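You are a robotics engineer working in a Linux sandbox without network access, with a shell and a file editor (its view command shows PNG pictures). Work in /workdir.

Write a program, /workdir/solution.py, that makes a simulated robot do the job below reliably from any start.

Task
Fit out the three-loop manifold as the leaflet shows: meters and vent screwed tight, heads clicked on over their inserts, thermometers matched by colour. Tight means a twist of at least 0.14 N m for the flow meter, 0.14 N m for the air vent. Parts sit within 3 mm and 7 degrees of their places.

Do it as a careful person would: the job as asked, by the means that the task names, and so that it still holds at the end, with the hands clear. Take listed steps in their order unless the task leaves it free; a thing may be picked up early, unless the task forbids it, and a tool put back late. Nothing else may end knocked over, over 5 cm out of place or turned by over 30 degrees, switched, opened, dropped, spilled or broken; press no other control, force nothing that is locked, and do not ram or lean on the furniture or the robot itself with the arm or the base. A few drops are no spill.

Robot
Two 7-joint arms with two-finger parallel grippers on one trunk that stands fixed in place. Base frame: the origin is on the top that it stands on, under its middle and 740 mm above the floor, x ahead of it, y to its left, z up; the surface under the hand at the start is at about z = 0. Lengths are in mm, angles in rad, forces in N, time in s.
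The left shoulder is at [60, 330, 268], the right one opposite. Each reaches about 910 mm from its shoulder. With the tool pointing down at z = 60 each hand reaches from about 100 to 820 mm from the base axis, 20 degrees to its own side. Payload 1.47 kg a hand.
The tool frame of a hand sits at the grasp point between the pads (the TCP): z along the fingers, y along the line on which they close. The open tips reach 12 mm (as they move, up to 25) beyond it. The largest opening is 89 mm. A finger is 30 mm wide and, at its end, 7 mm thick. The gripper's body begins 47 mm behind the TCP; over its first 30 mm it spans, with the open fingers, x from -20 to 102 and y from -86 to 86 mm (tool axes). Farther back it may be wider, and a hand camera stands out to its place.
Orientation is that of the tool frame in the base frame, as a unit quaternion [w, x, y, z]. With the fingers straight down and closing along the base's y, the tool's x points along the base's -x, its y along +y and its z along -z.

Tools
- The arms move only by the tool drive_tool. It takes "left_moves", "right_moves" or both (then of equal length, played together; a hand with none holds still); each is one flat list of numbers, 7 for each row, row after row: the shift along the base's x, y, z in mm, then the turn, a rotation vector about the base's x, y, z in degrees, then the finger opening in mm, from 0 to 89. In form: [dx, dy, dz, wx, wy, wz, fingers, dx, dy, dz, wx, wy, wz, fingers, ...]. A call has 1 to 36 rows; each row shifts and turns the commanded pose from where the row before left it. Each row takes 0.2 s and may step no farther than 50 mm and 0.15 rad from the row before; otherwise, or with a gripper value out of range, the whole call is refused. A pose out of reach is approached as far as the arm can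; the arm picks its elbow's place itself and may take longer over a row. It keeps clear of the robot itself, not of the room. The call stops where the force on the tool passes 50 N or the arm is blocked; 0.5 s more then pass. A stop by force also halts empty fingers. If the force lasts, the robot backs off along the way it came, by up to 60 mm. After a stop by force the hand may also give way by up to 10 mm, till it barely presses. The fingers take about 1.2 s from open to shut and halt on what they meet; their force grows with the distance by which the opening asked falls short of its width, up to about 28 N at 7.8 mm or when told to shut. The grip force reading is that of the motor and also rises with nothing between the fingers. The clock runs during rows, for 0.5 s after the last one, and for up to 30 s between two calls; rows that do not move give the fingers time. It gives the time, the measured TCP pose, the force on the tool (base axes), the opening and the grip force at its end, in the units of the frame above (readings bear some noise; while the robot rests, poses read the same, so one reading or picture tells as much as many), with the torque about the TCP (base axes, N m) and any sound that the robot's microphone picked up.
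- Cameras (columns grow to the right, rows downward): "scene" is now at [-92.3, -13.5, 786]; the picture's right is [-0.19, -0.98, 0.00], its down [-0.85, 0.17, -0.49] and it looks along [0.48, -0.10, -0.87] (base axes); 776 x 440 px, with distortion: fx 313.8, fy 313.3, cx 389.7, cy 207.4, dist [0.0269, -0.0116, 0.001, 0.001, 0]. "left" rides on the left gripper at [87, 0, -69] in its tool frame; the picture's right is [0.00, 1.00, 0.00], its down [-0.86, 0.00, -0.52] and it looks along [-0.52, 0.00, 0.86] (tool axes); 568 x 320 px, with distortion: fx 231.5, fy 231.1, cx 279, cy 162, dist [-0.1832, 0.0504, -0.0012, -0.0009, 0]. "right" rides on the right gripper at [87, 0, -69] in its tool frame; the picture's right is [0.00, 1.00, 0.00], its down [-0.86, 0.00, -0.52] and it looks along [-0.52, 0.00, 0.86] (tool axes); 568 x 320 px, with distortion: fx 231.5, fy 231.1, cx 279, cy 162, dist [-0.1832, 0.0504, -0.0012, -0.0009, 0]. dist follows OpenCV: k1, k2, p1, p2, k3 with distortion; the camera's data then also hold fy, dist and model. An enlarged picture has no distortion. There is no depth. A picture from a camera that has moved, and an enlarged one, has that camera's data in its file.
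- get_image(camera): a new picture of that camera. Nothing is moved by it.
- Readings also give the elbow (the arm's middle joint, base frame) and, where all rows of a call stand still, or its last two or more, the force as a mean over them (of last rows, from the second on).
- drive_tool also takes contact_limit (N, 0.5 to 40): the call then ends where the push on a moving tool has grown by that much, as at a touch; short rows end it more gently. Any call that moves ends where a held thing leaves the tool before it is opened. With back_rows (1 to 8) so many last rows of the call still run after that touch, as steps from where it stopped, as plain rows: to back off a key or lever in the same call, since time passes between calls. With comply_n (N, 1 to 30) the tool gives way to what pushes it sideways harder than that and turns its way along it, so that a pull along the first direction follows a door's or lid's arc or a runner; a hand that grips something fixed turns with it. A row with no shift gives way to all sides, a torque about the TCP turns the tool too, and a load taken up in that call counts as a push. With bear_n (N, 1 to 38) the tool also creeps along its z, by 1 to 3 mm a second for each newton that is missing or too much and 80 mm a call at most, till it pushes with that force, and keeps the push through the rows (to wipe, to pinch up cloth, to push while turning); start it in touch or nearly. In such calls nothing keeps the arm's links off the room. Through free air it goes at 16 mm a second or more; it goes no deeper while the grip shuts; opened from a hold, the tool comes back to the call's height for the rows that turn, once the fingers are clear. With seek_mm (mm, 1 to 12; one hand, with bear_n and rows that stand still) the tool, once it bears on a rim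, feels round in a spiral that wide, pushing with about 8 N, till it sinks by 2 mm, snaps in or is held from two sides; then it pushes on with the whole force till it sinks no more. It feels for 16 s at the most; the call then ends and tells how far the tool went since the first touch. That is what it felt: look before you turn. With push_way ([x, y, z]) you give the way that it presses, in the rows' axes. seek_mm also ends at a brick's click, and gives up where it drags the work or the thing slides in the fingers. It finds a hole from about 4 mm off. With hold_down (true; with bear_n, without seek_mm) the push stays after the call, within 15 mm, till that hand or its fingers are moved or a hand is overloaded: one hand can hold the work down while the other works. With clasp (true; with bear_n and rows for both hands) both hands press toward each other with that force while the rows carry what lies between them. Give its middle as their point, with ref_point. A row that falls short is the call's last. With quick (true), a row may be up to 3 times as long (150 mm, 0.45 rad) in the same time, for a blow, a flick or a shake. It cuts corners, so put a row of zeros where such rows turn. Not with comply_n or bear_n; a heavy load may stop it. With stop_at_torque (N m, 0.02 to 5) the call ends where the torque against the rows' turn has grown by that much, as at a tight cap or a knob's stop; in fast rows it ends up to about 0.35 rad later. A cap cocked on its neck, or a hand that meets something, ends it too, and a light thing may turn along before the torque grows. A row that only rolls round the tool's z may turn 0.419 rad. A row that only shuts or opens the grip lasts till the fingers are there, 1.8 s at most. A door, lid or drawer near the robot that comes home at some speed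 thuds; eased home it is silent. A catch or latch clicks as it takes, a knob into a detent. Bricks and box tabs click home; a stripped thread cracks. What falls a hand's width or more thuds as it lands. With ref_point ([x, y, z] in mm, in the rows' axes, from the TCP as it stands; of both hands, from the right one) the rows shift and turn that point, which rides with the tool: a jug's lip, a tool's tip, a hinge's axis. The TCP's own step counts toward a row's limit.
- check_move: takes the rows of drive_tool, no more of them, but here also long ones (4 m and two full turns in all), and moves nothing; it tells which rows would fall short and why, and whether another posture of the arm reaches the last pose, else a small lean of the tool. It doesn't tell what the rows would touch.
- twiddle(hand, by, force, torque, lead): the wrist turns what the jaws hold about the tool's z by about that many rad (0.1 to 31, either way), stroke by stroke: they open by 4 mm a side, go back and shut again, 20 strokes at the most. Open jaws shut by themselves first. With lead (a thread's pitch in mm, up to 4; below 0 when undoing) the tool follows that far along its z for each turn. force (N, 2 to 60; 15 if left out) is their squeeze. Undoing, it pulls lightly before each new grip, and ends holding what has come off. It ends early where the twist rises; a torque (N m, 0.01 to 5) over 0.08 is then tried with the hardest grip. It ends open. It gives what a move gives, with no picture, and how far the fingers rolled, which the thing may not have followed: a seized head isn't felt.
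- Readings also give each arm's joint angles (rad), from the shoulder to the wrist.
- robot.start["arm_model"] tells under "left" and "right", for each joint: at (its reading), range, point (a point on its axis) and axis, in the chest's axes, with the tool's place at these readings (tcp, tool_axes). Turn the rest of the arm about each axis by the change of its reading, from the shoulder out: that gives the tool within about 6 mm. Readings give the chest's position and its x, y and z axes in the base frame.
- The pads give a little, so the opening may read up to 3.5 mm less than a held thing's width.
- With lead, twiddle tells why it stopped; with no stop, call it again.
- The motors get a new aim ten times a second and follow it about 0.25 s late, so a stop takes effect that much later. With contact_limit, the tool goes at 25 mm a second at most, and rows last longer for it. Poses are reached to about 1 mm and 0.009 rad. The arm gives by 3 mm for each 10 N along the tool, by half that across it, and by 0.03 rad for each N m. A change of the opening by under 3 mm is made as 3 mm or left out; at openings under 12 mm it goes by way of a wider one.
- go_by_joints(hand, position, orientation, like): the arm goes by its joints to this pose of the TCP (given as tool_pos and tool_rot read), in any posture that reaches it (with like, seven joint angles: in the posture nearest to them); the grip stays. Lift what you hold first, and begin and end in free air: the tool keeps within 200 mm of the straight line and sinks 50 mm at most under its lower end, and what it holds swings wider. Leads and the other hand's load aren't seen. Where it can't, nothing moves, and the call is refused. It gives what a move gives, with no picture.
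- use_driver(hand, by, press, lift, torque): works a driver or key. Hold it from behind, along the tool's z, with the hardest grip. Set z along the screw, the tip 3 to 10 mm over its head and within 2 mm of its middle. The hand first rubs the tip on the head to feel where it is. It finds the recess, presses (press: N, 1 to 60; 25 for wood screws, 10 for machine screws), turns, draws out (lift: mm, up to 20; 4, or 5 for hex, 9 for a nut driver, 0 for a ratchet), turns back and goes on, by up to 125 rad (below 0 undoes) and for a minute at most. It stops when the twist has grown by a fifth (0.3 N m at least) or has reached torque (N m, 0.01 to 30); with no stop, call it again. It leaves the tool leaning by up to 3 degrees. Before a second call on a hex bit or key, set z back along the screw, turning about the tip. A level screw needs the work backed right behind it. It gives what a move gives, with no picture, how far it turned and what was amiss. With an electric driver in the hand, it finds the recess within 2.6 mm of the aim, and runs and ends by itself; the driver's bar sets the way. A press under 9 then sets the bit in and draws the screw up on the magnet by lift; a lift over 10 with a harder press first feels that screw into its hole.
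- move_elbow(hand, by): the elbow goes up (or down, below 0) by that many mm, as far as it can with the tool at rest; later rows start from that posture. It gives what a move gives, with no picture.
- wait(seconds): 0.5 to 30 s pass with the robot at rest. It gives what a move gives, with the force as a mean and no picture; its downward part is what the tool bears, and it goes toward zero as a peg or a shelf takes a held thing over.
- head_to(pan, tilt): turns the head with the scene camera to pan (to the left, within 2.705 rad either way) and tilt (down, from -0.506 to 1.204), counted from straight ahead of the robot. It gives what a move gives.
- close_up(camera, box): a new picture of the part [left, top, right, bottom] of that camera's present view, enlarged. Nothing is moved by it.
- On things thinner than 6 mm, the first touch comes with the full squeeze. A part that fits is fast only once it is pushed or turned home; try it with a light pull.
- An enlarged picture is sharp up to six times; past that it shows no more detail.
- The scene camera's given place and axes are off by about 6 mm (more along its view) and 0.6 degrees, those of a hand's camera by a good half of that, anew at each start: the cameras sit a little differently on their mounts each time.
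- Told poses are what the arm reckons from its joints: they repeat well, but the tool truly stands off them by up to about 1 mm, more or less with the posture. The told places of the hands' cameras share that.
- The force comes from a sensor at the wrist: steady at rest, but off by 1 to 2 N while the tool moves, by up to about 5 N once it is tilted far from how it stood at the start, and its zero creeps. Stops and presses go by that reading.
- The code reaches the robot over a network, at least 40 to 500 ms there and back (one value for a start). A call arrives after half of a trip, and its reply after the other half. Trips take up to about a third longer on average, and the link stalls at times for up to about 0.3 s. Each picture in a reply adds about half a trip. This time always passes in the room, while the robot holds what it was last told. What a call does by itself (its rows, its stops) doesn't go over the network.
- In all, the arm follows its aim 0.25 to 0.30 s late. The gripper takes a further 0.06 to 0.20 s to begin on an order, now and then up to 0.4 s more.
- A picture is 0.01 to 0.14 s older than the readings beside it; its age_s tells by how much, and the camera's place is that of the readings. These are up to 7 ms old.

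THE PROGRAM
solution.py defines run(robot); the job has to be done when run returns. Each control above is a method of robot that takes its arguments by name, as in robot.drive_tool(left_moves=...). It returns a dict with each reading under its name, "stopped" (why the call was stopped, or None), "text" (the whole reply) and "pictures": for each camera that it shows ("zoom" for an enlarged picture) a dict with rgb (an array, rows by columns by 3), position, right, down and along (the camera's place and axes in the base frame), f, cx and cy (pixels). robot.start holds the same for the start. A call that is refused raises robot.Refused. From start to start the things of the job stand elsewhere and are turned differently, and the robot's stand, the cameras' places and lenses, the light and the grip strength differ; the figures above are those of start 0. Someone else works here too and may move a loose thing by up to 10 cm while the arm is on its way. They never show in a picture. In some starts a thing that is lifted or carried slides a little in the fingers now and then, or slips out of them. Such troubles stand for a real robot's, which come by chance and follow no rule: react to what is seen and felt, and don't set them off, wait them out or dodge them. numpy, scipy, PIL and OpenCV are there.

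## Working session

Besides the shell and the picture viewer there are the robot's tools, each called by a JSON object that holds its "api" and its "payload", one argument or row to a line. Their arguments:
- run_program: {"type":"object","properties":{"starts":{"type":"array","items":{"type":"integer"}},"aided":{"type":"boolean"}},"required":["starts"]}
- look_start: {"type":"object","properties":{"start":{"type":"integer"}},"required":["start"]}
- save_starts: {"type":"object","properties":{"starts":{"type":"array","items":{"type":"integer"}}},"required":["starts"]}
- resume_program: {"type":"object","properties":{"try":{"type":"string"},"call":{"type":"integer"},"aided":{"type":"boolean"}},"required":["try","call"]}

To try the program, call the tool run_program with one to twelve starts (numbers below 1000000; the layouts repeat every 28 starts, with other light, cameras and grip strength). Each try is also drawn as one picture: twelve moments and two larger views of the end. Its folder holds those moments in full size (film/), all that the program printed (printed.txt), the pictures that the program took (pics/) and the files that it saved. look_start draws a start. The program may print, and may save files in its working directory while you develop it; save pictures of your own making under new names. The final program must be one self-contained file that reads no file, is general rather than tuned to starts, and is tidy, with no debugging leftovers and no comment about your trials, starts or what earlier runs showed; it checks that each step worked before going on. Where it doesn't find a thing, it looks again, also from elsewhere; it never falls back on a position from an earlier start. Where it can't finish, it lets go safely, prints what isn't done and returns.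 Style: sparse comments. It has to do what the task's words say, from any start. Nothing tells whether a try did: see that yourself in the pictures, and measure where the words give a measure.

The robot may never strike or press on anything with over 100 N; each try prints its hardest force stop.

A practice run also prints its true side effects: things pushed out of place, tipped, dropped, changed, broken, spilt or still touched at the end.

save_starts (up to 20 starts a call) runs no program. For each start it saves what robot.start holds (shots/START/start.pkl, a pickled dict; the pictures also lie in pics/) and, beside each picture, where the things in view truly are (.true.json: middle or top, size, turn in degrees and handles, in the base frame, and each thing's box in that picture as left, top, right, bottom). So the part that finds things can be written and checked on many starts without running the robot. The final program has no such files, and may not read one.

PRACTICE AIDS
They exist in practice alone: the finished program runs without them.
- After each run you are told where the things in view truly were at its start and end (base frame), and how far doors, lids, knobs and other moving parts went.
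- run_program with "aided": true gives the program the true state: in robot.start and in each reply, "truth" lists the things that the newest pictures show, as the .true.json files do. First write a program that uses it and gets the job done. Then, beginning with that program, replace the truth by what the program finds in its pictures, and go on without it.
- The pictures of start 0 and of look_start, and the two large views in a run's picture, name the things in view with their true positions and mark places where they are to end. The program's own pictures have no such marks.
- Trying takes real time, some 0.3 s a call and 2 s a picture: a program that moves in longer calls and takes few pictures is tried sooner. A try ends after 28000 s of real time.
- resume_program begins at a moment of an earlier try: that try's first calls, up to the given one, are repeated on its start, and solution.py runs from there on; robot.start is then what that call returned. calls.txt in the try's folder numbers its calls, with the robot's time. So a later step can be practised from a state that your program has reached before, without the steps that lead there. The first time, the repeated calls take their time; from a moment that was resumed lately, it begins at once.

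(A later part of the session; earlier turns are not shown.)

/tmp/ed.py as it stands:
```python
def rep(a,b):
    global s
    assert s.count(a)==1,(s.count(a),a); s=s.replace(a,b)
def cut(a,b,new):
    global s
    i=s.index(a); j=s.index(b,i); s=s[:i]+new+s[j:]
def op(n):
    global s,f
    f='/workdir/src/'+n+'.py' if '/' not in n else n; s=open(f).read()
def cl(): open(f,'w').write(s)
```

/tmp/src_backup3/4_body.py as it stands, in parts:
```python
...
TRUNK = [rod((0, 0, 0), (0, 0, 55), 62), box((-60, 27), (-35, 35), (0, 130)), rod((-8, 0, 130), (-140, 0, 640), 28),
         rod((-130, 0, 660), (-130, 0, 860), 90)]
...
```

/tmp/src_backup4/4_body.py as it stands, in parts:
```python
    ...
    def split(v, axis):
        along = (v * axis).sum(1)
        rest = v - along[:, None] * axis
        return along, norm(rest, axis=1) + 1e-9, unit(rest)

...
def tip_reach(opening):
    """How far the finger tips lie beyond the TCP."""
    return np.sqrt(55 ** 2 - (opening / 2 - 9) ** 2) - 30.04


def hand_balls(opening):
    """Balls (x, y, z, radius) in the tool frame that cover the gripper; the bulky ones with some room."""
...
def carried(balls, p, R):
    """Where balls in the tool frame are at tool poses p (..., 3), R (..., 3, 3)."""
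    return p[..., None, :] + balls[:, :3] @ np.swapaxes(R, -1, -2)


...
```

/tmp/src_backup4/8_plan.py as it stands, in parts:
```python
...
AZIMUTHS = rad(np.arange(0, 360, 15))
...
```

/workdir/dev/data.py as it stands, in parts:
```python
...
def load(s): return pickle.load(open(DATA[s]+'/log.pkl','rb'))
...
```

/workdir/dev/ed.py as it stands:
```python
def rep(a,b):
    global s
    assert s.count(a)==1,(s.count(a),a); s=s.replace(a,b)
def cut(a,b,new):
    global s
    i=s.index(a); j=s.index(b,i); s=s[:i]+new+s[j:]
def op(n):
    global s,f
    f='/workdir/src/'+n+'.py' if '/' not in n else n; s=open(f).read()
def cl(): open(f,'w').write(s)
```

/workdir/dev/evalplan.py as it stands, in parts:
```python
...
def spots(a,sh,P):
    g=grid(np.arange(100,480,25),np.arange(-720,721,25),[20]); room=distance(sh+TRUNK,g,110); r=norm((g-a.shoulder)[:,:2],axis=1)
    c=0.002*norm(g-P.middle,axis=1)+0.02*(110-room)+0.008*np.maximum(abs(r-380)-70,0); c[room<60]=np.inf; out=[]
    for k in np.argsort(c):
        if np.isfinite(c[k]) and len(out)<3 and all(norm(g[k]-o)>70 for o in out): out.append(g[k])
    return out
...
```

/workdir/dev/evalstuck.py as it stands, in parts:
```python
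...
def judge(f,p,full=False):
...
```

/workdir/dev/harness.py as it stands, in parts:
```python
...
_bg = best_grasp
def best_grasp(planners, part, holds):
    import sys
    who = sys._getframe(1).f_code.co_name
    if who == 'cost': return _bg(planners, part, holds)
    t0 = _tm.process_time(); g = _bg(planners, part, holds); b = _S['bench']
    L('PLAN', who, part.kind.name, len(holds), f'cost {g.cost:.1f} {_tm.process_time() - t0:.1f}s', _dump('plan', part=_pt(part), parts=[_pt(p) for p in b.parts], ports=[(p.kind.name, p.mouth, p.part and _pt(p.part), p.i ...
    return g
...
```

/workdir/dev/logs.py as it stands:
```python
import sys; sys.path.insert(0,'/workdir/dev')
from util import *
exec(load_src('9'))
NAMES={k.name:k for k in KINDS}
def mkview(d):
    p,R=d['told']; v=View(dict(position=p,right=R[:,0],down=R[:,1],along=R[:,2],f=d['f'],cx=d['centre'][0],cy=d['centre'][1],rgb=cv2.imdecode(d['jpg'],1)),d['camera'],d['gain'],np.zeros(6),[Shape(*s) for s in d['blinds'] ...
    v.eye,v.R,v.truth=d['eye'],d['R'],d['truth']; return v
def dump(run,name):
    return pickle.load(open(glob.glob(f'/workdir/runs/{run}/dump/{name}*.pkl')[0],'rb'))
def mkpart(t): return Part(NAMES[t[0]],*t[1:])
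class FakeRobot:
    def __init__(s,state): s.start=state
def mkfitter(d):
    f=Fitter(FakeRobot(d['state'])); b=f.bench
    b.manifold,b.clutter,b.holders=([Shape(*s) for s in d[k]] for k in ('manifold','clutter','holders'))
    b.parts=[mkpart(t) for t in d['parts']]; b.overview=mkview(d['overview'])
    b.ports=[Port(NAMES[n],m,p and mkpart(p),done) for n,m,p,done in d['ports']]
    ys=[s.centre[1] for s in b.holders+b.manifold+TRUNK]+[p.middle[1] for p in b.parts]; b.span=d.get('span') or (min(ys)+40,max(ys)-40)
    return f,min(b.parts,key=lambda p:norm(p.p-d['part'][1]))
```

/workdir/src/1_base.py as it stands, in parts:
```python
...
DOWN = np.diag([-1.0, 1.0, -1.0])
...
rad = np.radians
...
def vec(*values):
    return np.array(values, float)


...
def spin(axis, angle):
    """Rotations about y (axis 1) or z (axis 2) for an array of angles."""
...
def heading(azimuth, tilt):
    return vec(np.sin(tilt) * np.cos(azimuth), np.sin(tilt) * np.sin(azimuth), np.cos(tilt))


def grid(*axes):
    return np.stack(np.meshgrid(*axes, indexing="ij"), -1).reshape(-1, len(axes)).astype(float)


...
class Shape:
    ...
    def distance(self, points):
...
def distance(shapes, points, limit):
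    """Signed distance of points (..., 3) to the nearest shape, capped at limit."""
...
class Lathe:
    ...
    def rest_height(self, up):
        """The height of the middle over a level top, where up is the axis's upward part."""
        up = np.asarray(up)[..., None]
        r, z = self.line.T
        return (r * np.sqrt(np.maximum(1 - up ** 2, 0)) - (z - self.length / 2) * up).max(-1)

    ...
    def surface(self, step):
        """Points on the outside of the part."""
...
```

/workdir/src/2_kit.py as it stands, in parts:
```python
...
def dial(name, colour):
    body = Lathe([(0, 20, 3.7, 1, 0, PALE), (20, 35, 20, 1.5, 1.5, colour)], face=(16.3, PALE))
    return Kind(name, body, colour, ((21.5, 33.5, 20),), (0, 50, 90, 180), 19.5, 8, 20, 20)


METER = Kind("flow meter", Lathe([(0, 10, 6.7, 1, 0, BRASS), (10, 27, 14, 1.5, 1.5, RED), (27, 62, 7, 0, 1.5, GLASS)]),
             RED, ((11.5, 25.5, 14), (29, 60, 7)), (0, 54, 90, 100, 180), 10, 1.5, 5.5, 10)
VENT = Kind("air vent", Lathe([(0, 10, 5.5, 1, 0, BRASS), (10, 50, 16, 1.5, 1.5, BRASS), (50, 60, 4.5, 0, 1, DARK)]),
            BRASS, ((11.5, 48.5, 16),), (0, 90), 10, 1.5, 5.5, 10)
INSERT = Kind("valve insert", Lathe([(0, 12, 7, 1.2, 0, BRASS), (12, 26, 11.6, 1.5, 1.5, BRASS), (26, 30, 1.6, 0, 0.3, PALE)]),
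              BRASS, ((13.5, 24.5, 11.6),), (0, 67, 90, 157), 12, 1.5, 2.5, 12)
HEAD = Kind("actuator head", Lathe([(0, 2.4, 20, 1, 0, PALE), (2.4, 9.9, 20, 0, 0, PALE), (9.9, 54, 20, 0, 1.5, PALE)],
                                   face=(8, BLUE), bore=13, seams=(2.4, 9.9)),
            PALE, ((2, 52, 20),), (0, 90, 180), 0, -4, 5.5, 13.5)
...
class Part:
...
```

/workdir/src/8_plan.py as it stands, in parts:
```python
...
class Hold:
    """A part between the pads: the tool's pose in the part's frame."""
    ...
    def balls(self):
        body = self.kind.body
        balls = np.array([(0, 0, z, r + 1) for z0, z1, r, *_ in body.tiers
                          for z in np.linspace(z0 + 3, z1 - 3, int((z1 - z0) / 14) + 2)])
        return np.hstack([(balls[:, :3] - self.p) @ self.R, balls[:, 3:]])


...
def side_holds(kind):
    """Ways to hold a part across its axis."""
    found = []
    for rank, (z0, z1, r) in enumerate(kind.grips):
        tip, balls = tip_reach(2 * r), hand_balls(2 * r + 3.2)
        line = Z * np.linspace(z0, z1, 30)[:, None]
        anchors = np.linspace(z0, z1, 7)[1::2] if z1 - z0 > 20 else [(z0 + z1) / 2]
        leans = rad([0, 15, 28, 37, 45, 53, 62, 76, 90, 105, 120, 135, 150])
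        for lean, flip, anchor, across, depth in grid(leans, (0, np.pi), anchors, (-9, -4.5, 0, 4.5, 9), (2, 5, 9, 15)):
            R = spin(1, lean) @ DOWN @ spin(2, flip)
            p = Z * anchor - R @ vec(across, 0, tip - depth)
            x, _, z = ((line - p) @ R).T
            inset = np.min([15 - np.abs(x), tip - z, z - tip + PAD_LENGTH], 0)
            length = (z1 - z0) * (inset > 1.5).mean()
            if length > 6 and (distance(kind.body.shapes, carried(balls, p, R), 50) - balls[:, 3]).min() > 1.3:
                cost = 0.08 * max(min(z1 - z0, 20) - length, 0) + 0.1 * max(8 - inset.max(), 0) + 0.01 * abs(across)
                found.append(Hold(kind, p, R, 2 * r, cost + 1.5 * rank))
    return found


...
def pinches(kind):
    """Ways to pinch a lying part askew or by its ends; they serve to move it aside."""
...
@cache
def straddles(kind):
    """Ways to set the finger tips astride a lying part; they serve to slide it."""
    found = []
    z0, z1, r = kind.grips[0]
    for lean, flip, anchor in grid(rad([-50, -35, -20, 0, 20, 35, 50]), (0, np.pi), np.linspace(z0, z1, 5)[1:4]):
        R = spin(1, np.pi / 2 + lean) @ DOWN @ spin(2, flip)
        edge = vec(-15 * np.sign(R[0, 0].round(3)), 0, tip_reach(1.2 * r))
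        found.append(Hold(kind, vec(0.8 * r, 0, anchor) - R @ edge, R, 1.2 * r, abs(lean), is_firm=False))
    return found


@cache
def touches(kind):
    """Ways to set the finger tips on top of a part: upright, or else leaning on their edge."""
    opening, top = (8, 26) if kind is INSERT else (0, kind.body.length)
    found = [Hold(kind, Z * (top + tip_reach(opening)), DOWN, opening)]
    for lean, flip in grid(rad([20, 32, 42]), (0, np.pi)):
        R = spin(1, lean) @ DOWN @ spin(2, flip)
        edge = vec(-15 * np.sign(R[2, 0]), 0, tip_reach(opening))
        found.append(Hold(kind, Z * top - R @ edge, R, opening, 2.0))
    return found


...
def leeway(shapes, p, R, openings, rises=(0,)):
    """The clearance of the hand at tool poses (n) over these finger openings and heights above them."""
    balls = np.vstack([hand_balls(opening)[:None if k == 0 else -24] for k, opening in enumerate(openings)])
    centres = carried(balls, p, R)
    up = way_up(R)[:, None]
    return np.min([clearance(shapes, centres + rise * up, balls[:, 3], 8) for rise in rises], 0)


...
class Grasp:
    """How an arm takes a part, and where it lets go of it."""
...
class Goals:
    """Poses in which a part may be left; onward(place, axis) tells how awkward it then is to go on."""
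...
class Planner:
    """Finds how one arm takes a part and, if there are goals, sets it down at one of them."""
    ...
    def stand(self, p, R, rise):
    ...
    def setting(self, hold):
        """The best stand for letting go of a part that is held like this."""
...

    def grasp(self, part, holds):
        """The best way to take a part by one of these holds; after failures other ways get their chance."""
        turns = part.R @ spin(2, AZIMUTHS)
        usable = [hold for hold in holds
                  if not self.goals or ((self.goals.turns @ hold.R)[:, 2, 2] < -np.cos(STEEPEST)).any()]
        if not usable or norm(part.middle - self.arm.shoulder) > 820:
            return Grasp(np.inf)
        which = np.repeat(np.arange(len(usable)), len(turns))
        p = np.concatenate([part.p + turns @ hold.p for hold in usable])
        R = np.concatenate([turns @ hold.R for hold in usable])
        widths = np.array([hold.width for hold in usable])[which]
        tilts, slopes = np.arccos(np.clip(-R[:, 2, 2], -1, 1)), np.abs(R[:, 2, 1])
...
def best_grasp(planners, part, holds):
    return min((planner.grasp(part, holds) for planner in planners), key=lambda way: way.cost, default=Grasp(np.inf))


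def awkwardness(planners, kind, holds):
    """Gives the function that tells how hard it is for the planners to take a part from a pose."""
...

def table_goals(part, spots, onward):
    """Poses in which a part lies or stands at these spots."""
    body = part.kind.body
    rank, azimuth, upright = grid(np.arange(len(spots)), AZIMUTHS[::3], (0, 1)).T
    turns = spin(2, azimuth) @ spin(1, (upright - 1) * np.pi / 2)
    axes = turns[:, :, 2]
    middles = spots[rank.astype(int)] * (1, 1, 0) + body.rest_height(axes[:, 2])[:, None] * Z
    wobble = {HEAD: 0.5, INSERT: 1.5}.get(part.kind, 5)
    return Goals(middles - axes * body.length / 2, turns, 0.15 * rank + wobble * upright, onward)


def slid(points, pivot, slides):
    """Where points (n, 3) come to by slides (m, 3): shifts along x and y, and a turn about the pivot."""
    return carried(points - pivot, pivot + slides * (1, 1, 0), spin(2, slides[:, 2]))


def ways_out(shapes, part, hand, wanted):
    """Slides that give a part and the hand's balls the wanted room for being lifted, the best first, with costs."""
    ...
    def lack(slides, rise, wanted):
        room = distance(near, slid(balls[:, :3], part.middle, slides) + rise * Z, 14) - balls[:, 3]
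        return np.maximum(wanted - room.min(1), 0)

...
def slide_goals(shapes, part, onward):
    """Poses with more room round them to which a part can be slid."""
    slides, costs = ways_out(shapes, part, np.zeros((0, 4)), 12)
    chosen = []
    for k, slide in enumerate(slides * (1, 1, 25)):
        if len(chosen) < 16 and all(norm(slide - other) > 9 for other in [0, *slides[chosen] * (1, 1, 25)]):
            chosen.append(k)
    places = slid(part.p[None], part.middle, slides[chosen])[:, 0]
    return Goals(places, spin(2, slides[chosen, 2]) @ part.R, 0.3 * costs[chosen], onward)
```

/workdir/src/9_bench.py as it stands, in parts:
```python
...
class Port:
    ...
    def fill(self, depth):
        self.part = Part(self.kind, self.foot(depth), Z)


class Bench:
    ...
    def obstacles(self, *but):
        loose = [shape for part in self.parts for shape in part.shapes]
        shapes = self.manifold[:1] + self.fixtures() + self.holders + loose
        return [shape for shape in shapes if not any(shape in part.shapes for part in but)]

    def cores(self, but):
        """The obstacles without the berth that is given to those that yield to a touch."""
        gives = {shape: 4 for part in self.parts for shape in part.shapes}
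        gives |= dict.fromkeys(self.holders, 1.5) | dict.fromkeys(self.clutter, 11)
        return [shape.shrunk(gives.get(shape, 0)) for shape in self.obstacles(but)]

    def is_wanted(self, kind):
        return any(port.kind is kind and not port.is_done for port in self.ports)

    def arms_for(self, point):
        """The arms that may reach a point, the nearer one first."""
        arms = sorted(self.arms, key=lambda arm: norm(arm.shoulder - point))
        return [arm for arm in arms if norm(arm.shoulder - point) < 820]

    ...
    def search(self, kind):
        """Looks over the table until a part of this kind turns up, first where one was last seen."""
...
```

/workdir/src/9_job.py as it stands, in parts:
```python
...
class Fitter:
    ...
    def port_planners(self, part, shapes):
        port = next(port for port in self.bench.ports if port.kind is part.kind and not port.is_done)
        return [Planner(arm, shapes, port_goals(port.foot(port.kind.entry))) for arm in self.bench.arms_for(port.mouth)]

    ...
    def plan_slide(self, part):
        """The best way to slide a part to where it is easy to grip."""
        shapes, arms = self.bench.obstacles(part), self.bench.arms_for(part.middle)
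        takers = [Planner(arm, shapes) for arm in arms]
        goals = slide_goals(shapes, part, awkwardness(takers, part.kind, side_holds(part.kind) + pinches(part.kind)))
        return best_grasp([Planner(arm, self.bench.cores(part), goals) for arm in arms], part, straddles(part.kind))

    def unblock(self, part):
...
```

```bash
cd /workdir && cat dev/util.py | head -20; cat > /tmp/v.py <<'EOF'
exec(open('/workdir/dev/logs.py').read())
for n in ('plan_496_35','plan_520_39','plan_544_43','plan_568_47'):
    f,p=mkfitter(dump('031_start15',n)); sh=f.bench.obstacles(p)
    g=best_grasp(f.port_planners(p,sh),p,side_holds(p.kind)); print(p.axis.round(2),g.cost,[ (q.kind.name,q.mouth.round(),q.is_done) for q in f.bench.ports if q.kind is p.kind], g.arm and (g.stand.cost,g.setting.cost,g.setting.q.round(2)))
EOF
python3 /tmp/v.py; grep -E "SET_IN|FETCH" runs/031_start15/log.txt | sed -n 8,16p
```

```text
import glob,pickle,sys,time,os
def load_src(upto='9'):
    return ''.join(open(f).read() for f in sorted(glob.glob('/workdir/src/*.py')) if os.path.basename(f)[0]<=upto)
def draw(view,items,zoom=1):
    import cv2,numpy as np
    im=np.clip(view.image*1.2,0,255).astype('u1')[:,:,::-1].copy()
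    if zoom!=1: im=cv2.resize(im,None,fx=zoom,fy=zoom,interpolation=cv2.INTER_CUBIC)
    for body,p,R,*col in items:
        pts=body.outline((view.eye-p)@R,0.8*max(1,2/view.scale(p)/zoom))[0]
        for u,v in (view.project(p+pts@R.T)+.5)*zoom-.5:
            if abs(u)<5000 and abs(v)<5000: cv2.circle(im,(int(round(u)),int(round(v))),0,col[0] if col else (0,255,0),-1)
    return im
def tile(ims,cols,out='/tmp/m.png'):
    import cv2,numpy as np
    h=max(i.shape[0] for i in ims);w=max(i.shape[1] for i in ims)
    M=np.zeros(((len(ims)+cols-1)//cols*h,cols*w,3),'u1')
    for k,i in enumerate(ims): M[k//cols*h:k//cols*h+i.shape[0],k%cols*w:k%cols*w+i.shape[1]]=i
    cv2.imwrite(out,M)
def wire(view,shapes,im=None,col=(0,255,0),zoom=1):
    import cv2,numpy as np,itertools
[-0.72 -0.7   0.  ] 5.337253555216749 [('valve insert', array([244., 170.,  78.]), True), ('valve insert', array([244., 105.,  78.]), False), ('valve insert', array([244.,  40.,  78.]), False)] (np.float64(2.202891641720174), np.float64(1.5270461419306172), array([ 1.3 ,  0.33,  0.12,  2.24, -0.61,  1.57, -0.32]))
[-0.69 -0.72 -0.  ] 5.432862010251945 [('valve insert', array([244., 170.,  78.]), True), ('valve insert', array([244., 105.,  78.]), False), ('valve insert', array([244.,  40.,  78.]), False)] (np.float64(2.2117089754960926), np.float64(1.501772979005752), array([ 1.3 ,  0.33,  0.12,  2.24, -0.61,  1.57, -0.32]))
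[-0.69 -0.72 -0.  ] 5.389842758067745 [('valve insert', array([244., 170.,  78.]), True), ('valve insert', array([244., 105.,  78.]), False), ('valve insert', array([244.,  40.,  78.]), False)] (np.float64(2.185473053605964), np.float64(1.523157708160862), array([ 1.3 ,  0.33,  0.12,  2.24, -0.61,  1.57, -0.32]))
[-0.7  -0.71  0.  ] inf [('valve insert', array([244., 170.,  78.]), True), ('valve insert', array([244., 105.,  78.]), False), ('valve insert', array([244.,  40.,  78.]), False)] None
 829.1 #302 SET_IN [336.1, 40.0, 94.5]
 956.3 #328 FETCH air vent 0
 998.8 #351 SET_IN [336.1, -22.7, 94.5]
1151.9 #379 FETCH valve insert 0
1207.0 #403 FETCH valve insert 1
1243.0 #420 SET_IN [244.1, 170.0, 77.5]
1317.8 #463 FETCH valve insert 0
1379.0 #489 FETCH valve insert 1
1426.2 #513 FETCH valve insert 2
```

```bash
cd /workdir && cat > /tmp/e.py <<'EOF'
exec(open('/workdir/dev/ed.py').read())
op('8_plan')
cut('@cache\ndef straddles','@cache\ndef touches','''@cache
def straddles(kind):
    """Ways to set the finger tips astride a lying part, or else shut on top of it; they serve to slide it."""
    found = []
    z0, z1, r = kind.grips[0]
    for gap, skews, cost in ((1.2 * r, (0, 180), 0.0), (0.0, range(0, 360, 30), 2.0)):
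        for lean, skew, anchor in grid(rad([-50, -35, -20, 0, 20, 35, 50]), rad(skews), np.linspace(z0, z1, 5)[1:4]):
            R = spin(1, np.pi / 2) @ DOWN @ spin(2, skew) @ spin(1, lean)
            edge = vec(-15 * np.sign(lean), 0, tip_reach(gap))
            p = vec(np.sqrt(r ** 2 - gap ** 2 / 4), 0, anchor) - R @ edge
            found.append(Hold(kind, p, R, gap, cost + abs(lean), is_firm=False))
    return found


''')
rep("slid(balls[:, :3], part.middle, slides) + rise * Z, 14)","slid(balls[:, :3], part.middle, slides) + rise * Z, wanted + 12)")
rep("np.zeros((0, 4)), 12)","np.zeros((0, 4)), 30)")
cl()
EOF
python3 /tmp/e.py; python3 - <<'EOF'
exec(open('/workdir/dev/logs.py').read())
for h in straddles(VENT)[:60:7]:
    c=carried(hand_balls(h.width),h.p,h.R); print(h.width,round(h.cost,2),(distance(VENT.body.shapes,c,50)-hand_balls(h.width)[:,3]).min().round(1), (h.R@vec(15,0,0))[0].round(1), h.p.round())
EOF
python3 dev/evalstuck.py | grep -v -E 'direct|aside'
```

```text
19.2 0.87 0.1 -11.5 [40.  0. 30.]
19.2 0.61 0.1 -8.6 [42.  0. 32.]
19.2 0.35 0.2 -5.1 [41.  0. 34.]
19.2 0.0 0.2 0.0 [38.  0. 21.]
19.2 0.35 0.2 5.1 [41.  0. 24.]
19.2 0.61 0.1 8.6 [42. -0. 41.]
0.0 2.87 -0.2 -11.5 [43.  0. 30.]
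0.0 2.87 -0.2 -11.5 [43.  8. 34.]
0.0 2.87 -0.2 -11.5 [43.  8. 35.]
('025_start8', 'plan_151_10') flow meter [ 212. -410.   13.] 
   tight inf 0s
   slide 3.1[r w17 o9.0 t25 ->[36. 12.  0.] t25] 2s
('025_start9', 'plan_265_22') air vent [ 287. -273.   28.] 
   tight 3.3[r w52 o9.0 t1 ->[-195.  355.  -12.] t0] 9s
   slide 10.1[l w0 o5.0 t1 ->[  4. -37.   0.] t1] 7s
('025_start9', 'plan_302_25') air vent [ 290. -244.   28.] 
   tight inf 3s
   slide 12.4[l w0 o5.0 t15 ->[-4. 12.  1.] t1] 27s
('031_start16', 'plan_531_45') valve insert [449. 397.  12.] 
   tight 2.9[l w26 o9.0 t27 ->[-345.  276.    3.] t0] 1s
   slide 1.4[l w14 o14.0 t27 ->[-24.  33.   1.] t23] 1s
('025_start2', 'plan_151_7') flow meter [  61. -229.   14.] 
   tight 3.8[r w28 o9.0 t34 ->[ 77. 218.   1.] t30] 2s
   slide 1.7[r w17 o14.0 t36 ->[-16.  -8.   0.] t36] 2s
('031_start16', 'plan_471_31') valve insert [403. 265.  12.] 
   tight 4.6[r w32 o9.0 t15 ->[-312. -165.   -1.] t0] 2s
   slide 6.2[r w0 o14.0 t0 ->[  2. -35.   0.] t0] 7s
('031_start15', 'plan_496_35') valve insert [373. 426.  12.] 
   tight 1.1[l w23 o14.0 t0 ->[ 2.  4. -0.] t0] 1s
   slide inf 0s
```

```bash
cd /workdir && cat > /tmp/v.py <<'EOF'
exec(open('/workdir/dev/logs.py').read())
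f,p=mkfitter(dump('025_start9','plan_302_25')); b=f.bench; sh=b.obstacles(p)
print(b.manifold[0].centre, p.axis)
sl,c=ways_out(sh,p,np.zeros((0,4)),30); print(len(sl)); 
tk=[Planner(a,sh) for a in b.arms_for(p.middle)]
G=slide_goals(sh,p,awkwardness(tk,p.kind,side_holds(p.kind)+pinches(p.kind)))
for pl,R,c in zip(G.places,G.turns,G.costs): print((pl+R[:,2]*30-p.middle).round(),np.degrees(np.arctan2(R[1,2],R[0,2])).round(),c.round(2),G.onward(pl,R[:,2]).round(1))
for x in (280,283,286):
  for a in (90,100,110):
    ax=heading(rad(a),np.pi/2); print(x,a,best_grasp(tk,Part(VENT,vec(x,-228,28)-30*ax,ax),pinches(VENT)).cost)
EOF
python3 /tmp/v.py
```

```text
[ 290.54730971 -171.53496261    6.        ] [-0.49661093 -0.86792596  0.00906219]
1603
[-8. 16. -0.] -90.0 7.32 0.0
[ 0.  8. -0.] -135.0 7.71 8.0
[-4.  8. -0.] -105.0 7.81 8.0
[-12.   0.  -0.] -90.0 7.9 0.2
[-4. 24. -0.] -60.0 7.92 8.0
[-12. -12.  -0.] -90.0 7.94 0.2
[-12. -24.  -0.] -90.0 8.02 0.0
[-8. 28. -0.] -90.0 8.05 0.0
[-12. -36.  -0.] -90.0 8.09 0.0
[ -4. -36.  -0.] -60.0 8.24 0.9
[ 4. 16. -0.] -90.0 8.3 0.4
[-8. 36. -0.] -75.0 8.4 0.0
[ 0. 16. -0.] -150.0 8.46 8.0
[ 0. 16. -0.] -120.0 8.46 8.0
[-4. -8. -0.] -105.0 8.53 0.8
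[ -4. -28.  -0.] -75.0 8.67 0.0
280 90 1.839778024892378
280 100 1.8537480105888322
280 110 2.3661204273842253
283 90 2.0540552612291583
283 100 2.067892688514915
283 110 2.9408194904675313
286 90 2.716848232959624
286 100 2.862306352520434
286 110 4.091980097355936
```

```bash
cd /workdir && cat > /tmp/e.py <<'EOF'
exec(open('/workdir/dev/ed.py').read())
op('8_plan')
rep('''    def grasp(self, part, holds):
''','''    def grasp(self, part, holds, rolls):
''')
rep("turns = part.R @ spin(2, AZIMUTHS)\n","turns = part.R @ spin(2, rolls)\n")
rep('''def best_grasp(planners, part, holds):
    return min((planner.grasp(part, holds) for planner in planners), key=lambda way: way.cost, default=Grasp(np.inf))
''','''def best_grasp(planners, part, holds, rolls=AZIMUTHS):
    grasps = [planner.grasp(part, holds, rolls) for planner in planners]
    return min(grasps, key=lambda grasp: grasp.cost, default=Grasp(np.inf))
''')
rep("range(0, 360, 30), 2.0","range(0, 360, 15), 2.0")
cl()
op('9_job')
rep('''        return best_grasp([Planner(arm, self.bench.cores(part), goals) for arm in arms], part, straddles(part.kind))
''','''        sliders = [Planner(arm, self.bench.cores(part), goals) for arm in arms]
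        return best_grasp(sliders, part, straddles(part.kind), rolls=[0])
''')
cl()
op('/workdir/dev/harness.py')
rep("def best_grasp(planners, part, holds):","def best_grasp(planners, part, holds, **k):")
s=s.replace("_bg(planners, part, holds)","_bg(planners, part, holds, **k)")
cl()
EOF
python3 /tmp/e.py; python3 dev/evalstuck.py | grep -v -E 'direct|aside|tight'
```

```text
('025_start8', 'plan_151_10') flow meter [ 212. -410.   13.] 
   slide 3.1[r w17 o9.0 t25 ->[36. 12.  0.] t25] 2s
('025_start9', 'plan_265_22') air vent [ 287. -273.   28.] 
   slide 9.8[l w0 o9.0 t1 ->[  4. -37.   0.] t1] 8s
('025_start9', 'plan_302_25') air vent [ 290. -244.   28.] 
   slide inf 4s
('031_start16', 'plan_531_45') valve insert [449. 397.  12.] 
   slide 1.8[l w14 o9.0 t23 ->[-32.  36.   0.] t23] 1s
('025_start2', 'plan_151_7') flow meter [  61. -229.   14.] 
   slide 1.8[r w17 o14.0 t36 ->[-16.  -8.   0.] t36] 1s
('031_start16', 'plan_471_31') valve insert [403. 265.  12.] 
   slide 6.2[r w0 o14.0 t0 ->[  1. -35.   0.] t0] 8s
('031_start15', 'plan_496_35') valve insert [373. 426.  12.] 
   slide inf 0s
```

```bash
cd /workdir && cat > /tmp/v.py <<'EOF'
exec(open('/workdir/dev/logs.py').read())
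f,p=mkfitter(dump('025_start9','plan_302_25')); b=f.bench; sh=b.cores(p)
kind=VENT; z0,z1,r=kind.grips[0]; out=[]
for lean,skew,anchor,roll,side in grid(rad([-30,-20,-10,0,10,20,30]),rad(range(0,360,15)),np.linspace(z0,z1,5),rad([-15,0,15]),(-8,0,8)):
    R=spin(1,np.pi/2)@DOWN@spin(2,skew)@spin(1,lean); edge=vec(-15*np.sign(lean.round(3)) if abs(lean)>1e-3 else side,0,tip_reach(0)); q=vec(r,0,anchor)-R@edge
    if side and abs(lean)>1e-3: continue
    T=p.R@spin(2,roll); out.append((p.p+T@q,T@R,np.degrees([lean,skew,roll]).round(),anchor,side))
P=np.array([o[0] for o in out]);R=np.array([o[1] for o in out])
room=leeway(sh,P,R,(2.6,0),(0,12,28,50))
for k in np.argsort(-room)[:16]: print(room[k].round(1),*out[k][2:],P[k].round(),R[k][:,1].round(2))
EOF
python3 /tmp/v.py
```

```text
7.8 [  0. 240.   0.] 11.5 8.0 [ 291. -228.   68.] [ 0.   -1.    0.01]
7.7 [ 0. 60.  0.] 11.5 -8.0 [ 291. -228.   68.] [-0.    1.   -0.01]
7.1 [  0. 240.  15.] 20.75 0.0 [ 286. -231.   67.] [-0.01 -0.99  0.14]
7.1 [ 0. 60. 15.] 20.75 0.0 [ 286. -231.   67.] [ 0.01  0.99 -0.14]
7.1 [ 0. 45. 15.] 20.75 0.0 [ 286. -231.   67.] [-0.24  0.95 -0.19]
7.1 [ 0. 60. 15.] 11.5 -8.0 [ 282. -223.   65.] [ 0.01  0.99 -0.14]
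6.3 [-10. 330.  15.] 30.0 0.0 [ 281. -228.   68.] [-0.98 -0.02 -0.22]
6.3 [ 10. 150.  15.] 30.0 0.0 [ 281. -228.   68.] [0.98 0.02 0.22]
6.2 [ 0. 75. 15.] 20.75 0.0 [ 286. -231.   67.] [ 0.26  0.96 -0.08]
6.2 [  0. 255.  15.] 20.75 0.0 [ 286. -231.   67.] [-0.26 -0.96  0.08]
5.9 [ 0. 45. 15.] 11.5 -8.0 [ 283. -225.   65.] [-0.24  0.95 -0.19]
5.4 [ 0. 45. 15.] 20.75 8.0 [ 293. -229.   68.] [-0.24  0.95 -0.19]
5.3 [  0. 255.  15.] 11.5 8.0 [ 283. -221.   65.] [-0.26 -0.96  0.08]
5.3 [ 0. 75. 15.] 11.5 -8.0 [ 283. -221.   65.] [ 0.26  0.96 -0.08]
5.3 [  0. 255.   0.] 20.75 8.0 [ 287. -234.   68.] [-0.26 -0.97  0.01]
5.1 [ 0. 45. 15.] 30.0 0.0 [ 281. -239.   67.] [-0.24  0.95 -0.19]
```

```bash
cd /workdir && cat > dev/monte.py <<'EOF'
exec(open('/workdir/dev/evalstuck.py').read().split("def one")[0])
mode,N=sys.argv[1],int(sys.argv[2])
scenes=[sorted(glob.glob(d+'/dump/plan*'))[0] for d in sorted(glob.glob('/workdir/runs/031_start*')+glob.glob('/workdir/runs/025_start*')) if glob.glob(d+'/dump/plan*') and d[-2:] not in ('18',)]
def scene(i):
    rng=np.random.default_rng(i); f,_=mkfitter(pickle.load(open(scenes[i%len(scenes)],'rb'))); b=f.bench
    k=rng.integers(12); kind=b.ports[k].kind
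    for j,port in enumerate(b.ports):
        port.part,port.is_done=None,j<k
        if j<k: port.fill(port.kind.seat)
    b.parts=[p for p in b.parts if p.score>.45 and b.is_wanted(p.kind) and p.kind is not kind]
    board=b.manifold[0]; sh=b.obstacles()+TRUNK
    while True:
        tilt=rad(rng.choice([t for t in kind.tilts if t>45 and (t,kind) not in ((54,METER),(180,METER))])); ax=heading(rng.uniform(0,6.28),tilt); h=kind.body.rest_height(ax[2])
        if mode=='bars': m=board.centre*(1,1,0)+board.R@vec(rng.uniform(-30,30),rng.uniform(-200,200),12+h)
        elif mode=='board': m=board.centre*(1,1,0)+board.R@vec(rng.choice([-1,1])*rng.uniform(50,99),rng.uniform(-200,200),12+h)
        else: m=vec(rng.uniform(0,560),board.centre[1]+rng.uniform(-520,520),h)
        p=Part(kind,m-ax*kind.body.length/2,ax,.6)
        d=distance(sh,p.p+kind.body.surface(3.)@p.R.T+(.3*Z if mode!='near' else 0),9).min()
        if d>0 and (mode!='near' or d<6) and distance(b.clutter,m,9)>5: break
    b.parts.append(p); return f,p
def one(i):
    f,p=scene(i); out=judge(f,p); b=f.bench.manifold[0]
    ok=any(' inf' not in o for o in out[:2]); 
    return i,ok,p.kind.name,((p.middle-b.centre)@b.R+(0,24,6) if mode!='near' else p.middle).round(),np.degrees([np.arccos(p.axis[2]),np.arctan2(p.axis[1],p.axis[0])]).round(),out
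if __name__=='__main__':
  with Pool(2) as P:
    n=0
    for r in P.imap(one,range(N)):
        if not r[1]: n+=1; print(r[0],*r[2:5],*r[5][2:],flush=True)
    print(n,'of',N)
EOF
timeout 550 python3 dev/monte.py bars 100
```

```text
0 red thermometer [ 26. 150.  30.] [ 180. -164.] tight inf 1s slide inf 2s
2 red thermometer [ 9. 49. 32.] [90. 99.] tight inf 3s slide inf 2s
6 valve insert [ -8. -26.  24.] [ 90. 124.] tight inf 2s slide inf 2s
7 blue thermometer [-3. 26. 32.] [90. 92.] tight inf 4s slide 19.5[l w0 o9.0 t0 ->[ 8. -8.  0.] t0] 9s
8 actuator head [ -4. -27.  39.] [180. 141.] tight inf 3s slide inf 1s
9 valve insert [ 22. 191.  24.] [ 90. -31.] tight inf 2s slide inf 2s
14 flow meter [ 12. 168.  25.] [100. 130.] tight inf 1s slide 11.0[r w0 o2.6 t15 ->[-14. -37.   0.] t15] 5s
15 blue thermometer [  -9. -158.   30.] [180. -66.] tight inf 1s slide inf 1s
16 valve insert [  -6. -121.   24.] [  90. -158.] tight inf 2s slide 10.1[r w0 o9.0 t35 ->[  5. -37.   0.] t35] 5s
18 red thermometer [ 9. 55. 30.] [ 180. -157.] tight inf 1s slide inf 1s
19 actuator head [ -2. 135.  39.] [180. -86.] tight inf 2s slide inf 1s
20 red thermometer [-3. 80. 32.] [  90. -110.] tight inf 3s slide inf 1s
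22 actuator head [  1. 143.  39.] [180. -55.] tight inf 2s slide inf 1s
25 valve insert [  -7. -121.   24.] [ 90. 149.] tight inf 2s slide 12.5[r w0 o2.6 t35 ->[  9. -29.   0.] t35] 5s
26 red thermometer [-19.  27.  30.] [ 180. -161.] tight inf 1s slide inf 5s
27 flow meter [ 27. -15.  25.] [100. 105.] tight inf 2s slide inf 5s
29 blue thermometer [ -6. -24.  32.] [90.  7.] tight inf 4s slide inf 2s
30 flow meter [28. -2. 25.] [100.  34.] tight inf 2s slide inf 6s
31 valve insert [24. 31. 24.] [ 90. -57.] tight inf 3s slide inf 5s
32 red thermometer [ -2. -49.  30.] [180. -61.] tight inf 1s slide inf 2s
33 red thermometer [15. 41. 32.] [ 90. 129.] tight inf 4s slide inf 2s
36 valve insert [26. 41. 24.] [  90. -156.] tight inf 3s slide inf 4s
37 flow meter [16. 43. 26.] [  90. -156.] tight inf 2s slide inf 5s
39 blue thermometer [ 10. 130.  32.] [ 90. -22.] tight inf 2s slide inf 1s
43 valve insert [ 15. -71.  24.] [90. 81.] tight inf 3s slide inf 3s
48 flow meter [ 5. 35. 25.] [100. -49.] tight inf 2s slide 12.8[l w0 o5.0 t10 ->[-11.   8.   0.] t10] 8s
51 valve insert [ 15. -15.  24.] [90. 55.] tight inf 3s slide inf 3s
57 flow meter [ 20. -40.  25.] [100. 169.] tight inf 2s slide inf 5s
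58 valve insert [ -5. -72.  24.] [ 90. -18.] tight inf 2s slide inf 2s
62 valve insert [ 17. -61.  24.] [ 90. -91.] tight inf 2s slide inf 3s
63 valve insert [   0. -145.   24.] [ 90. 116.] tight inf 2s slide 5.6[r w0 o14.0 t35 ->[ -0. -37.   0.] t35] 8s
64 valve insert [29. 74. 24.] [90. 30.] tight inf 3s slide inf 3s
66 blue thermometer [-24.  -1.  30.] [180. -55.] tight inf 1s slide inf 5s
68 valve insert [10. 74. 24.] [ 90. -55.] tight inf 3s slide inf 3s
69 flow meter [ 3. -1. 25.] [100. -66.] tight inf 2s slide inf 4s
72 blue thermometer [ -16. -130.   30.] [180.   2.] tight inf 1s slide inf 3s
73 actuator head [  13. -144.   32.] [ 90. -57.] tight inf 3s slide 8.6[r w0 o9.0 t35 ->[-14. -38.   0.] t35] 5s
74 flow meter [17. 30. 25.] [100. -11.] tight inf 2s slide inf 6s
76 valve insert [-13. -51.  24.] [ 90. 117.] tight inf 2s slide 11.3[r w0 o5.0 t20 ->[14. 23.  0.] t20] 4s
77 flow meter [  18. -140.   25.] [100. 140.] tight inf 1s slide inf 2s
80 red thermometer [ 2. 53. 30.] [180. -93.] tight inf 1s slide inf 1s
81 flow meter [ 29. -44.  26.] [ 90. 147.] tight inf 2s slide inf 4s
82 actuator head [  0. 143.  39.] [180.  94.] tight inf 2s slide inf 1s
83 actuator head [-6. 36. 39.] [ 180. -110.] tight inf 3s slide inf 2s
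86 blue thermometer [  7. -27.  32.] [90. 63.] tight inf 3s slide inf 2s
87 actuator head [ 2. 25. 32.] [90. 68.] tight inf 3s slide 21.8[l w0 o2.6 t0 ->[-8.  4.  0.] t0] 20s
92 valve insert [ -9. -43.  24.] [90. 27.] tight inf 2s slide inf 2s
93 blue thermometer [-2. -2. 30.] [ 180. -165.] tight inf 1s slide inf 4s
98 valve insert [-13. -64.  24.] [90. 10.] tight inf 2s slide inf 2s
49 of 100
```

```bash
cd /workdir && cat > dev/slips.py <<'EOF'
import glob,re,sys,numpy as np
for f in sorted(sum([glob.glob(f'/workdir/runs/{a}*/log.txt') for a in sys.argv[1:]],[])):
    L=open(f).read().split('\n'); m=[l for l in L if 'MANIFOLD' in l]
    if not m: continue
    o=eval(re.findall(r'\[[^\]]*\]',m[0])[1]); nt=sum('TAKE' in l for l in L); ev=[]; last=0; held=None
    for i,l in enumerate(L):
        if ' TAKE ' in l: held=(i,re.search(r'TAKE (.*?) \[',l)[1])
        if held and '!!' in l and ('slipped' in l or 'not in its port' in l or 'way up' in l):
            ph=[x.split()[2] for x in L[held[0]:i] if re.search(r'#\d+ (TAKE|SET_IN|HOVER|ENTER|LET_GO|PUT_DOWN|HOLD)',x)]
            nx=next((x for x in L[i:] if re.search(r'(TAKE|UNBLOCK) ',x) and (held[1] in x or 'UNBLOCK' in x)),'')
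            c=re.search(r'\[[^\]]*\] tilt \d+',nx)
            gaps=[(x.split()[0],x.split(' gap ')[1].split()[0],x.split('->')[1].split(']')[0]) for x in L[held[0]:i] if ' gap ' in x and '->' in x][-1:]
            print(f.split('/')[3],held[1],'/'.join(p[:4] for p in ph),gaps,'=>',c and (np.subtract(eval(c[0].split(' tilt')[0]),o).round().tolist(),c[0].split()[-1])); held=None
    print('   ',f.split('/')[3],'takes',nt)
EOF
python3 dev/slips.py 024 025 031 | cut -c1-220
```

```text
024_start0 valve insert TAKE/HOVE/SET_/HOLD/HOVE/HOLD/ENTE/LET_/HOVE [('1127.8', '7.0', ' [244.0, -131.1, 133.0')] => ([-109.0, 321.0, 15.0], '0')
    024_start0 takes 20
024_start1 valve insert TAKE/HOVE/SET_/HOLD/HOVE/HOLD/ENTE/LET_/HOVE [('1165.6', '8.1', ' [247.1, 102.5, 130.0')] => ([32.0, 312.0, 15.0], '0')
    024_start1 takes 15
    024_start22 takes 13
    024_start5 takes 21
    025_start2 takes 15
    025_start21 takes 14
    025_start23 takes 16
    025_start3 takes 18
025_start4 actuator head TAKE/HOVE [('1224.9', '0.0', ' [366.0, -651.9, 68.2')] => ([-168.0, -329.0, 20.0], '90')
025_start4 actuator head TAKE/HOVE/SET_/HOLD/HOVE [('1267.3', '19.2', ' [194.6, -622.1, 215.1')] => ([46.0, -369.0, 27.0], '0')
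    025_start4 takes 17
025_start5 flow meter TAKE/HOVE/SET_/HOLD/HOVE [('188.6', '0.0', ' [377.2, -346.2, 167.4')] => ([-169.0, -262.0, 14.0], '90')
    025_start5 takes 5
    025_start6 takes 11
    025_start7 takes 14
    025_start8 takes 8
025_start9 air vent TAKE/HOVE [('682.0', '50.9', ' [290.5, -248.9, 66.6')] => None
    025_start9 takes 5
    031_start10 takes 1
031_start11 air vent TAKE/HOVE [('706.9', '0.0', ' [404.2, -279.3, 82.9')] => ([88.0, -399.0, 16.0], '90')
    031_start11 takes 13
031_start12 air vent TAKE/HOVE/SET_/HOLD/HOVE [('1016.4', '0.0', ' [180.8, -74.2, 244.2')] => ([-144.0, -66.0, 16.0], '90')
    031_start12 takes 17
031_start13 flow meter TAKE/HOVE [('530.6', '0.0', ' [100.9, -582.2, 113.8')] => ([-147.0, -334.0, 13.0], '100')
    031_start13 takes 14
    031_start14 takes 18
    031_start15 takes 39
031_start16 valve insert TAKE/HOVE/SET_/HOLD/HOVE [('1121.0', '0.0', ' [367.6, 246.3, 207.9')] => ([113.0, 160.0, 12.0], '90')
031_start16 valve insert TAKE/HOVE/PUT_/HOVE [('1157.8', '0.0', ' [370.3, 473.2, 178.4')] => None
    031_start16 takes 8
031_start17 flow meter TAKE/HOVE [('595.8', '0.0', ' [101.0, -133.6, 107.3')] => ([-197.0, -173.0, 13.0], '100')
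    031_start17 takes 15
    031_start18 takes 28
    031_start19 takes 15
    031_start20 takes 18
    031_start24 takes 20
```

```bash
cd /workdir && timeout 570 python3 dev/monte.py near 120 | cut -c1-190
```

```text
2 red thermometer [ 439. -377.   18.] [180. -26.] tight inf 0s slide inf 2s
7 blue thermometer [ 121. -573.   18.] [180.  -4.] tight inf 0s slide inf 0s
13 red thermometer [ 70. 238.  18.] [180. 172.] tight inf 0s slide inf 0s
16 valve insert [490. 148.  12.] [67.  8.] tight 4.9[r w32 o5.0 t23 ->[-160.  -86.    0.] t0] 2s slide 3.6[r w14 o9.0 t3 ->[-33.  -8.   0.] t3] 3s
18 red thermometer [413. 308.  18.] [180.   9.] tight inf 0s slide inf 1s
20 red thermometer [221. 259.  18.] [180.  66.] tight inf 0s slide inf 1s
26 red thermometer [ 76. 209.  18.] [ 180. -173.] tight inf 0s slide inf 1s
29 blue thermometer [ 426. -216.   18.] [180. 103.] tight inf 0s slide inf 0s
32 red thermometer [402. 509.  18.] [180. -69.] tight inf 0s slide inf 0s
45 blue thermometer [ 297. -593.   18.] [ 180. -140.] tight inf 0s slide inf 0s
51 valve insert [451. 371.  14.] [157.  78.] tight inf 0s slide inf 1s
58 valve insert [515. 187.  14.] [157. -14.] tight inf 0s slide inf 1s
61 valve insert [ 394. -688.   14.] [ 157. -175.] tight inf 0s slide 4.4[r w0 o9.0 t17 ->[ 26. -36.   0.] t17] 1s
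64 valve insert [  37. -409.   14.] [ 157. -172.] tight inf 0s slide inf 0s
66 blue thermometer [  58. -237.   18.] [180. -55.] tight inf 0s slide inf 0s
71 blue thermometer [ 96. 247.  18.] [180. -18.] tight inf 0s slide inf 0s
72 blue thermometer [422. -13.  18.] [ 180. -127.] tight inf 0s slide inf 0s
80 red thermometer [ 205. -400.   18.] [ 180. -125.] tight inf 0s slide inf 0s
98 valve insert [ 355. -134.   12.] [ 67. -65.] tight inf 0s slide 4.9[r w0 o14.0 t11 ->[ 13. -15.   0.] t11] 5s
99 blue thermometer [167.  40.  18.] [180.  15.] tight inf 0s slide inf 0s
102 valve insert [ 461. -431.   12.] [  67. -149.] tight 4.2[r w23 o9.0 t30 ->[-335. -289.    4.] t37] 1s slide 4.7[r w0 o9.0 t32 ->[-12. -24.   0.] t32] 1s
21 of 120
```

```bash
cd /workdir && cat > /tmp/e.py <<'EOF'
exec(open('/workdir/dev/ed.py').read())
op('8_plan')
rep("105, 120, 135, 150])","105, 120, 135, 150, 165, 180])")
cut('def table_goals','def slid(','''def table_goals(part, spots, onward):
    """Poses in which a part lies or stands at these spots; on its head only if it is so already."""
    body = part.kind.body
    tilts = rad([90, 0, 180] if part.axis[2] < -0.5 else [90, 0])
    rank, azimuth, tilt = grid(np.arange(len(spots)), AZIMUTHS[::3], tilts).T
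    turns = spin(2, azimuth) @ spin(1, -tilt)
    axes = turns[:, :, 2]
    middles = spots[rank.astype(int)] * (1, 1, 0) + body.rest_height(axes[:, 2])[:, None] * Z
    wobble = {HEAD: 0.5, INSERT: 1.5}.get(part.kind, 5)
    return Goals(middles - axes * body.length / 2, turns, 0.15 * rank + wobble * (tilt == 0), onward)


''')
rep("rad([-50, -35, -20, 0, 20, 35, 50])","rad([-50, -35, -22, -10, 0, 10, 22, 35, 50])")
cl()
op('2_kit')
rep("((21.5, 33.5, 20),)","((21.5, 33.5, 20), (2, 18.5, 3.7))")
cl()
EOF
python3 /tmp/e.py; timeout 570 python3 dev/monte.py near 120 | cut -c1-190
```

```text
16 valve insert [490. 148.  12.] [67.  8.] tight 4.9[r w32 o5.0 t23 ->[-160.  -86.    0.] t0] 3s slide 3.5[r w14 o9.0 t1 ->[-33.  -7.   0.] t1] 4s
26 red thermometer [ 76. 209.  18.] [ 180. -173.] tight 5.7[l w7 o5.0 t60 ->[ 309. -189.   -9.] t30] 5s slide inf 1s
51 valve insert [451. 371.  14.] [157.  78.] tight 14.2[l w23 o5.0 t21 ->[-73.  37.   1.] t30] 0s slide inf 1s
58 valve insert [515. 187.  14.] [157. -14.] tight 11.9[r w23 o9.0 t53 ->[-376.  -88.    4.] t30] 0s slide inf 0s
64 valve insert [  37. -409.   14.] [ 157. -172.] tight inf 0s slide inf 0s
98 valve insert [ 355. -134.   12.] [ 67. -65.] tight inf 0s slide 4.7[r w0 o9.0 t6 ->[ 13. -14.   0.] t6] 6s
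102 valve insert [ 461. -431.   12.] [  67. -149.] tight 4.1[r w23 o9.0 t30 ->[-335. -314.    4.] t37] 1s slide 4.7[r w0 o9.0 t32 ->[-12. -24.   0.] t32] 2s
```

```bash
cd /workdir && timeout 570 python3 dev/monte.py board 50 | cut -c1-190
```

```text
0 red thermometer [ 59. 169.  30.] [180.  12.] tight inf 1s slide inf 2s
2 red thermometer [ 53. -66.  30.] [180. -98.] tight inf 2s slide inf 4s
13 red thermometer [ 50. 188.  30.] [180. -19.] tight inf 1s slide inf 2s
14 flow meter [65.  9. 26.] [  90. -126.] tight inf 3s slide inf 6s
16 valve insert [67. 73. 24.] [ 90. 155.] tight inf 3s slide inf 3s
25 valve insert [-96.  14.  24.] [67. 45.] tight inf 1s slide 6.1[r w0 o5.0 t37 ->[-36.  24.   0.] t37] 5s
37 flow meter [65. 27. 25.] [ 100. -106.] tight inf 2s slide inf 6s
39 blue thermometer [-74.  50.  30.] [180.  83.] tight inf 2s slide inf 1s
40 valve insert [63. 72. 24.] [ 90. 155.] tight inf 3s slide inf 3s
9 of 50
```

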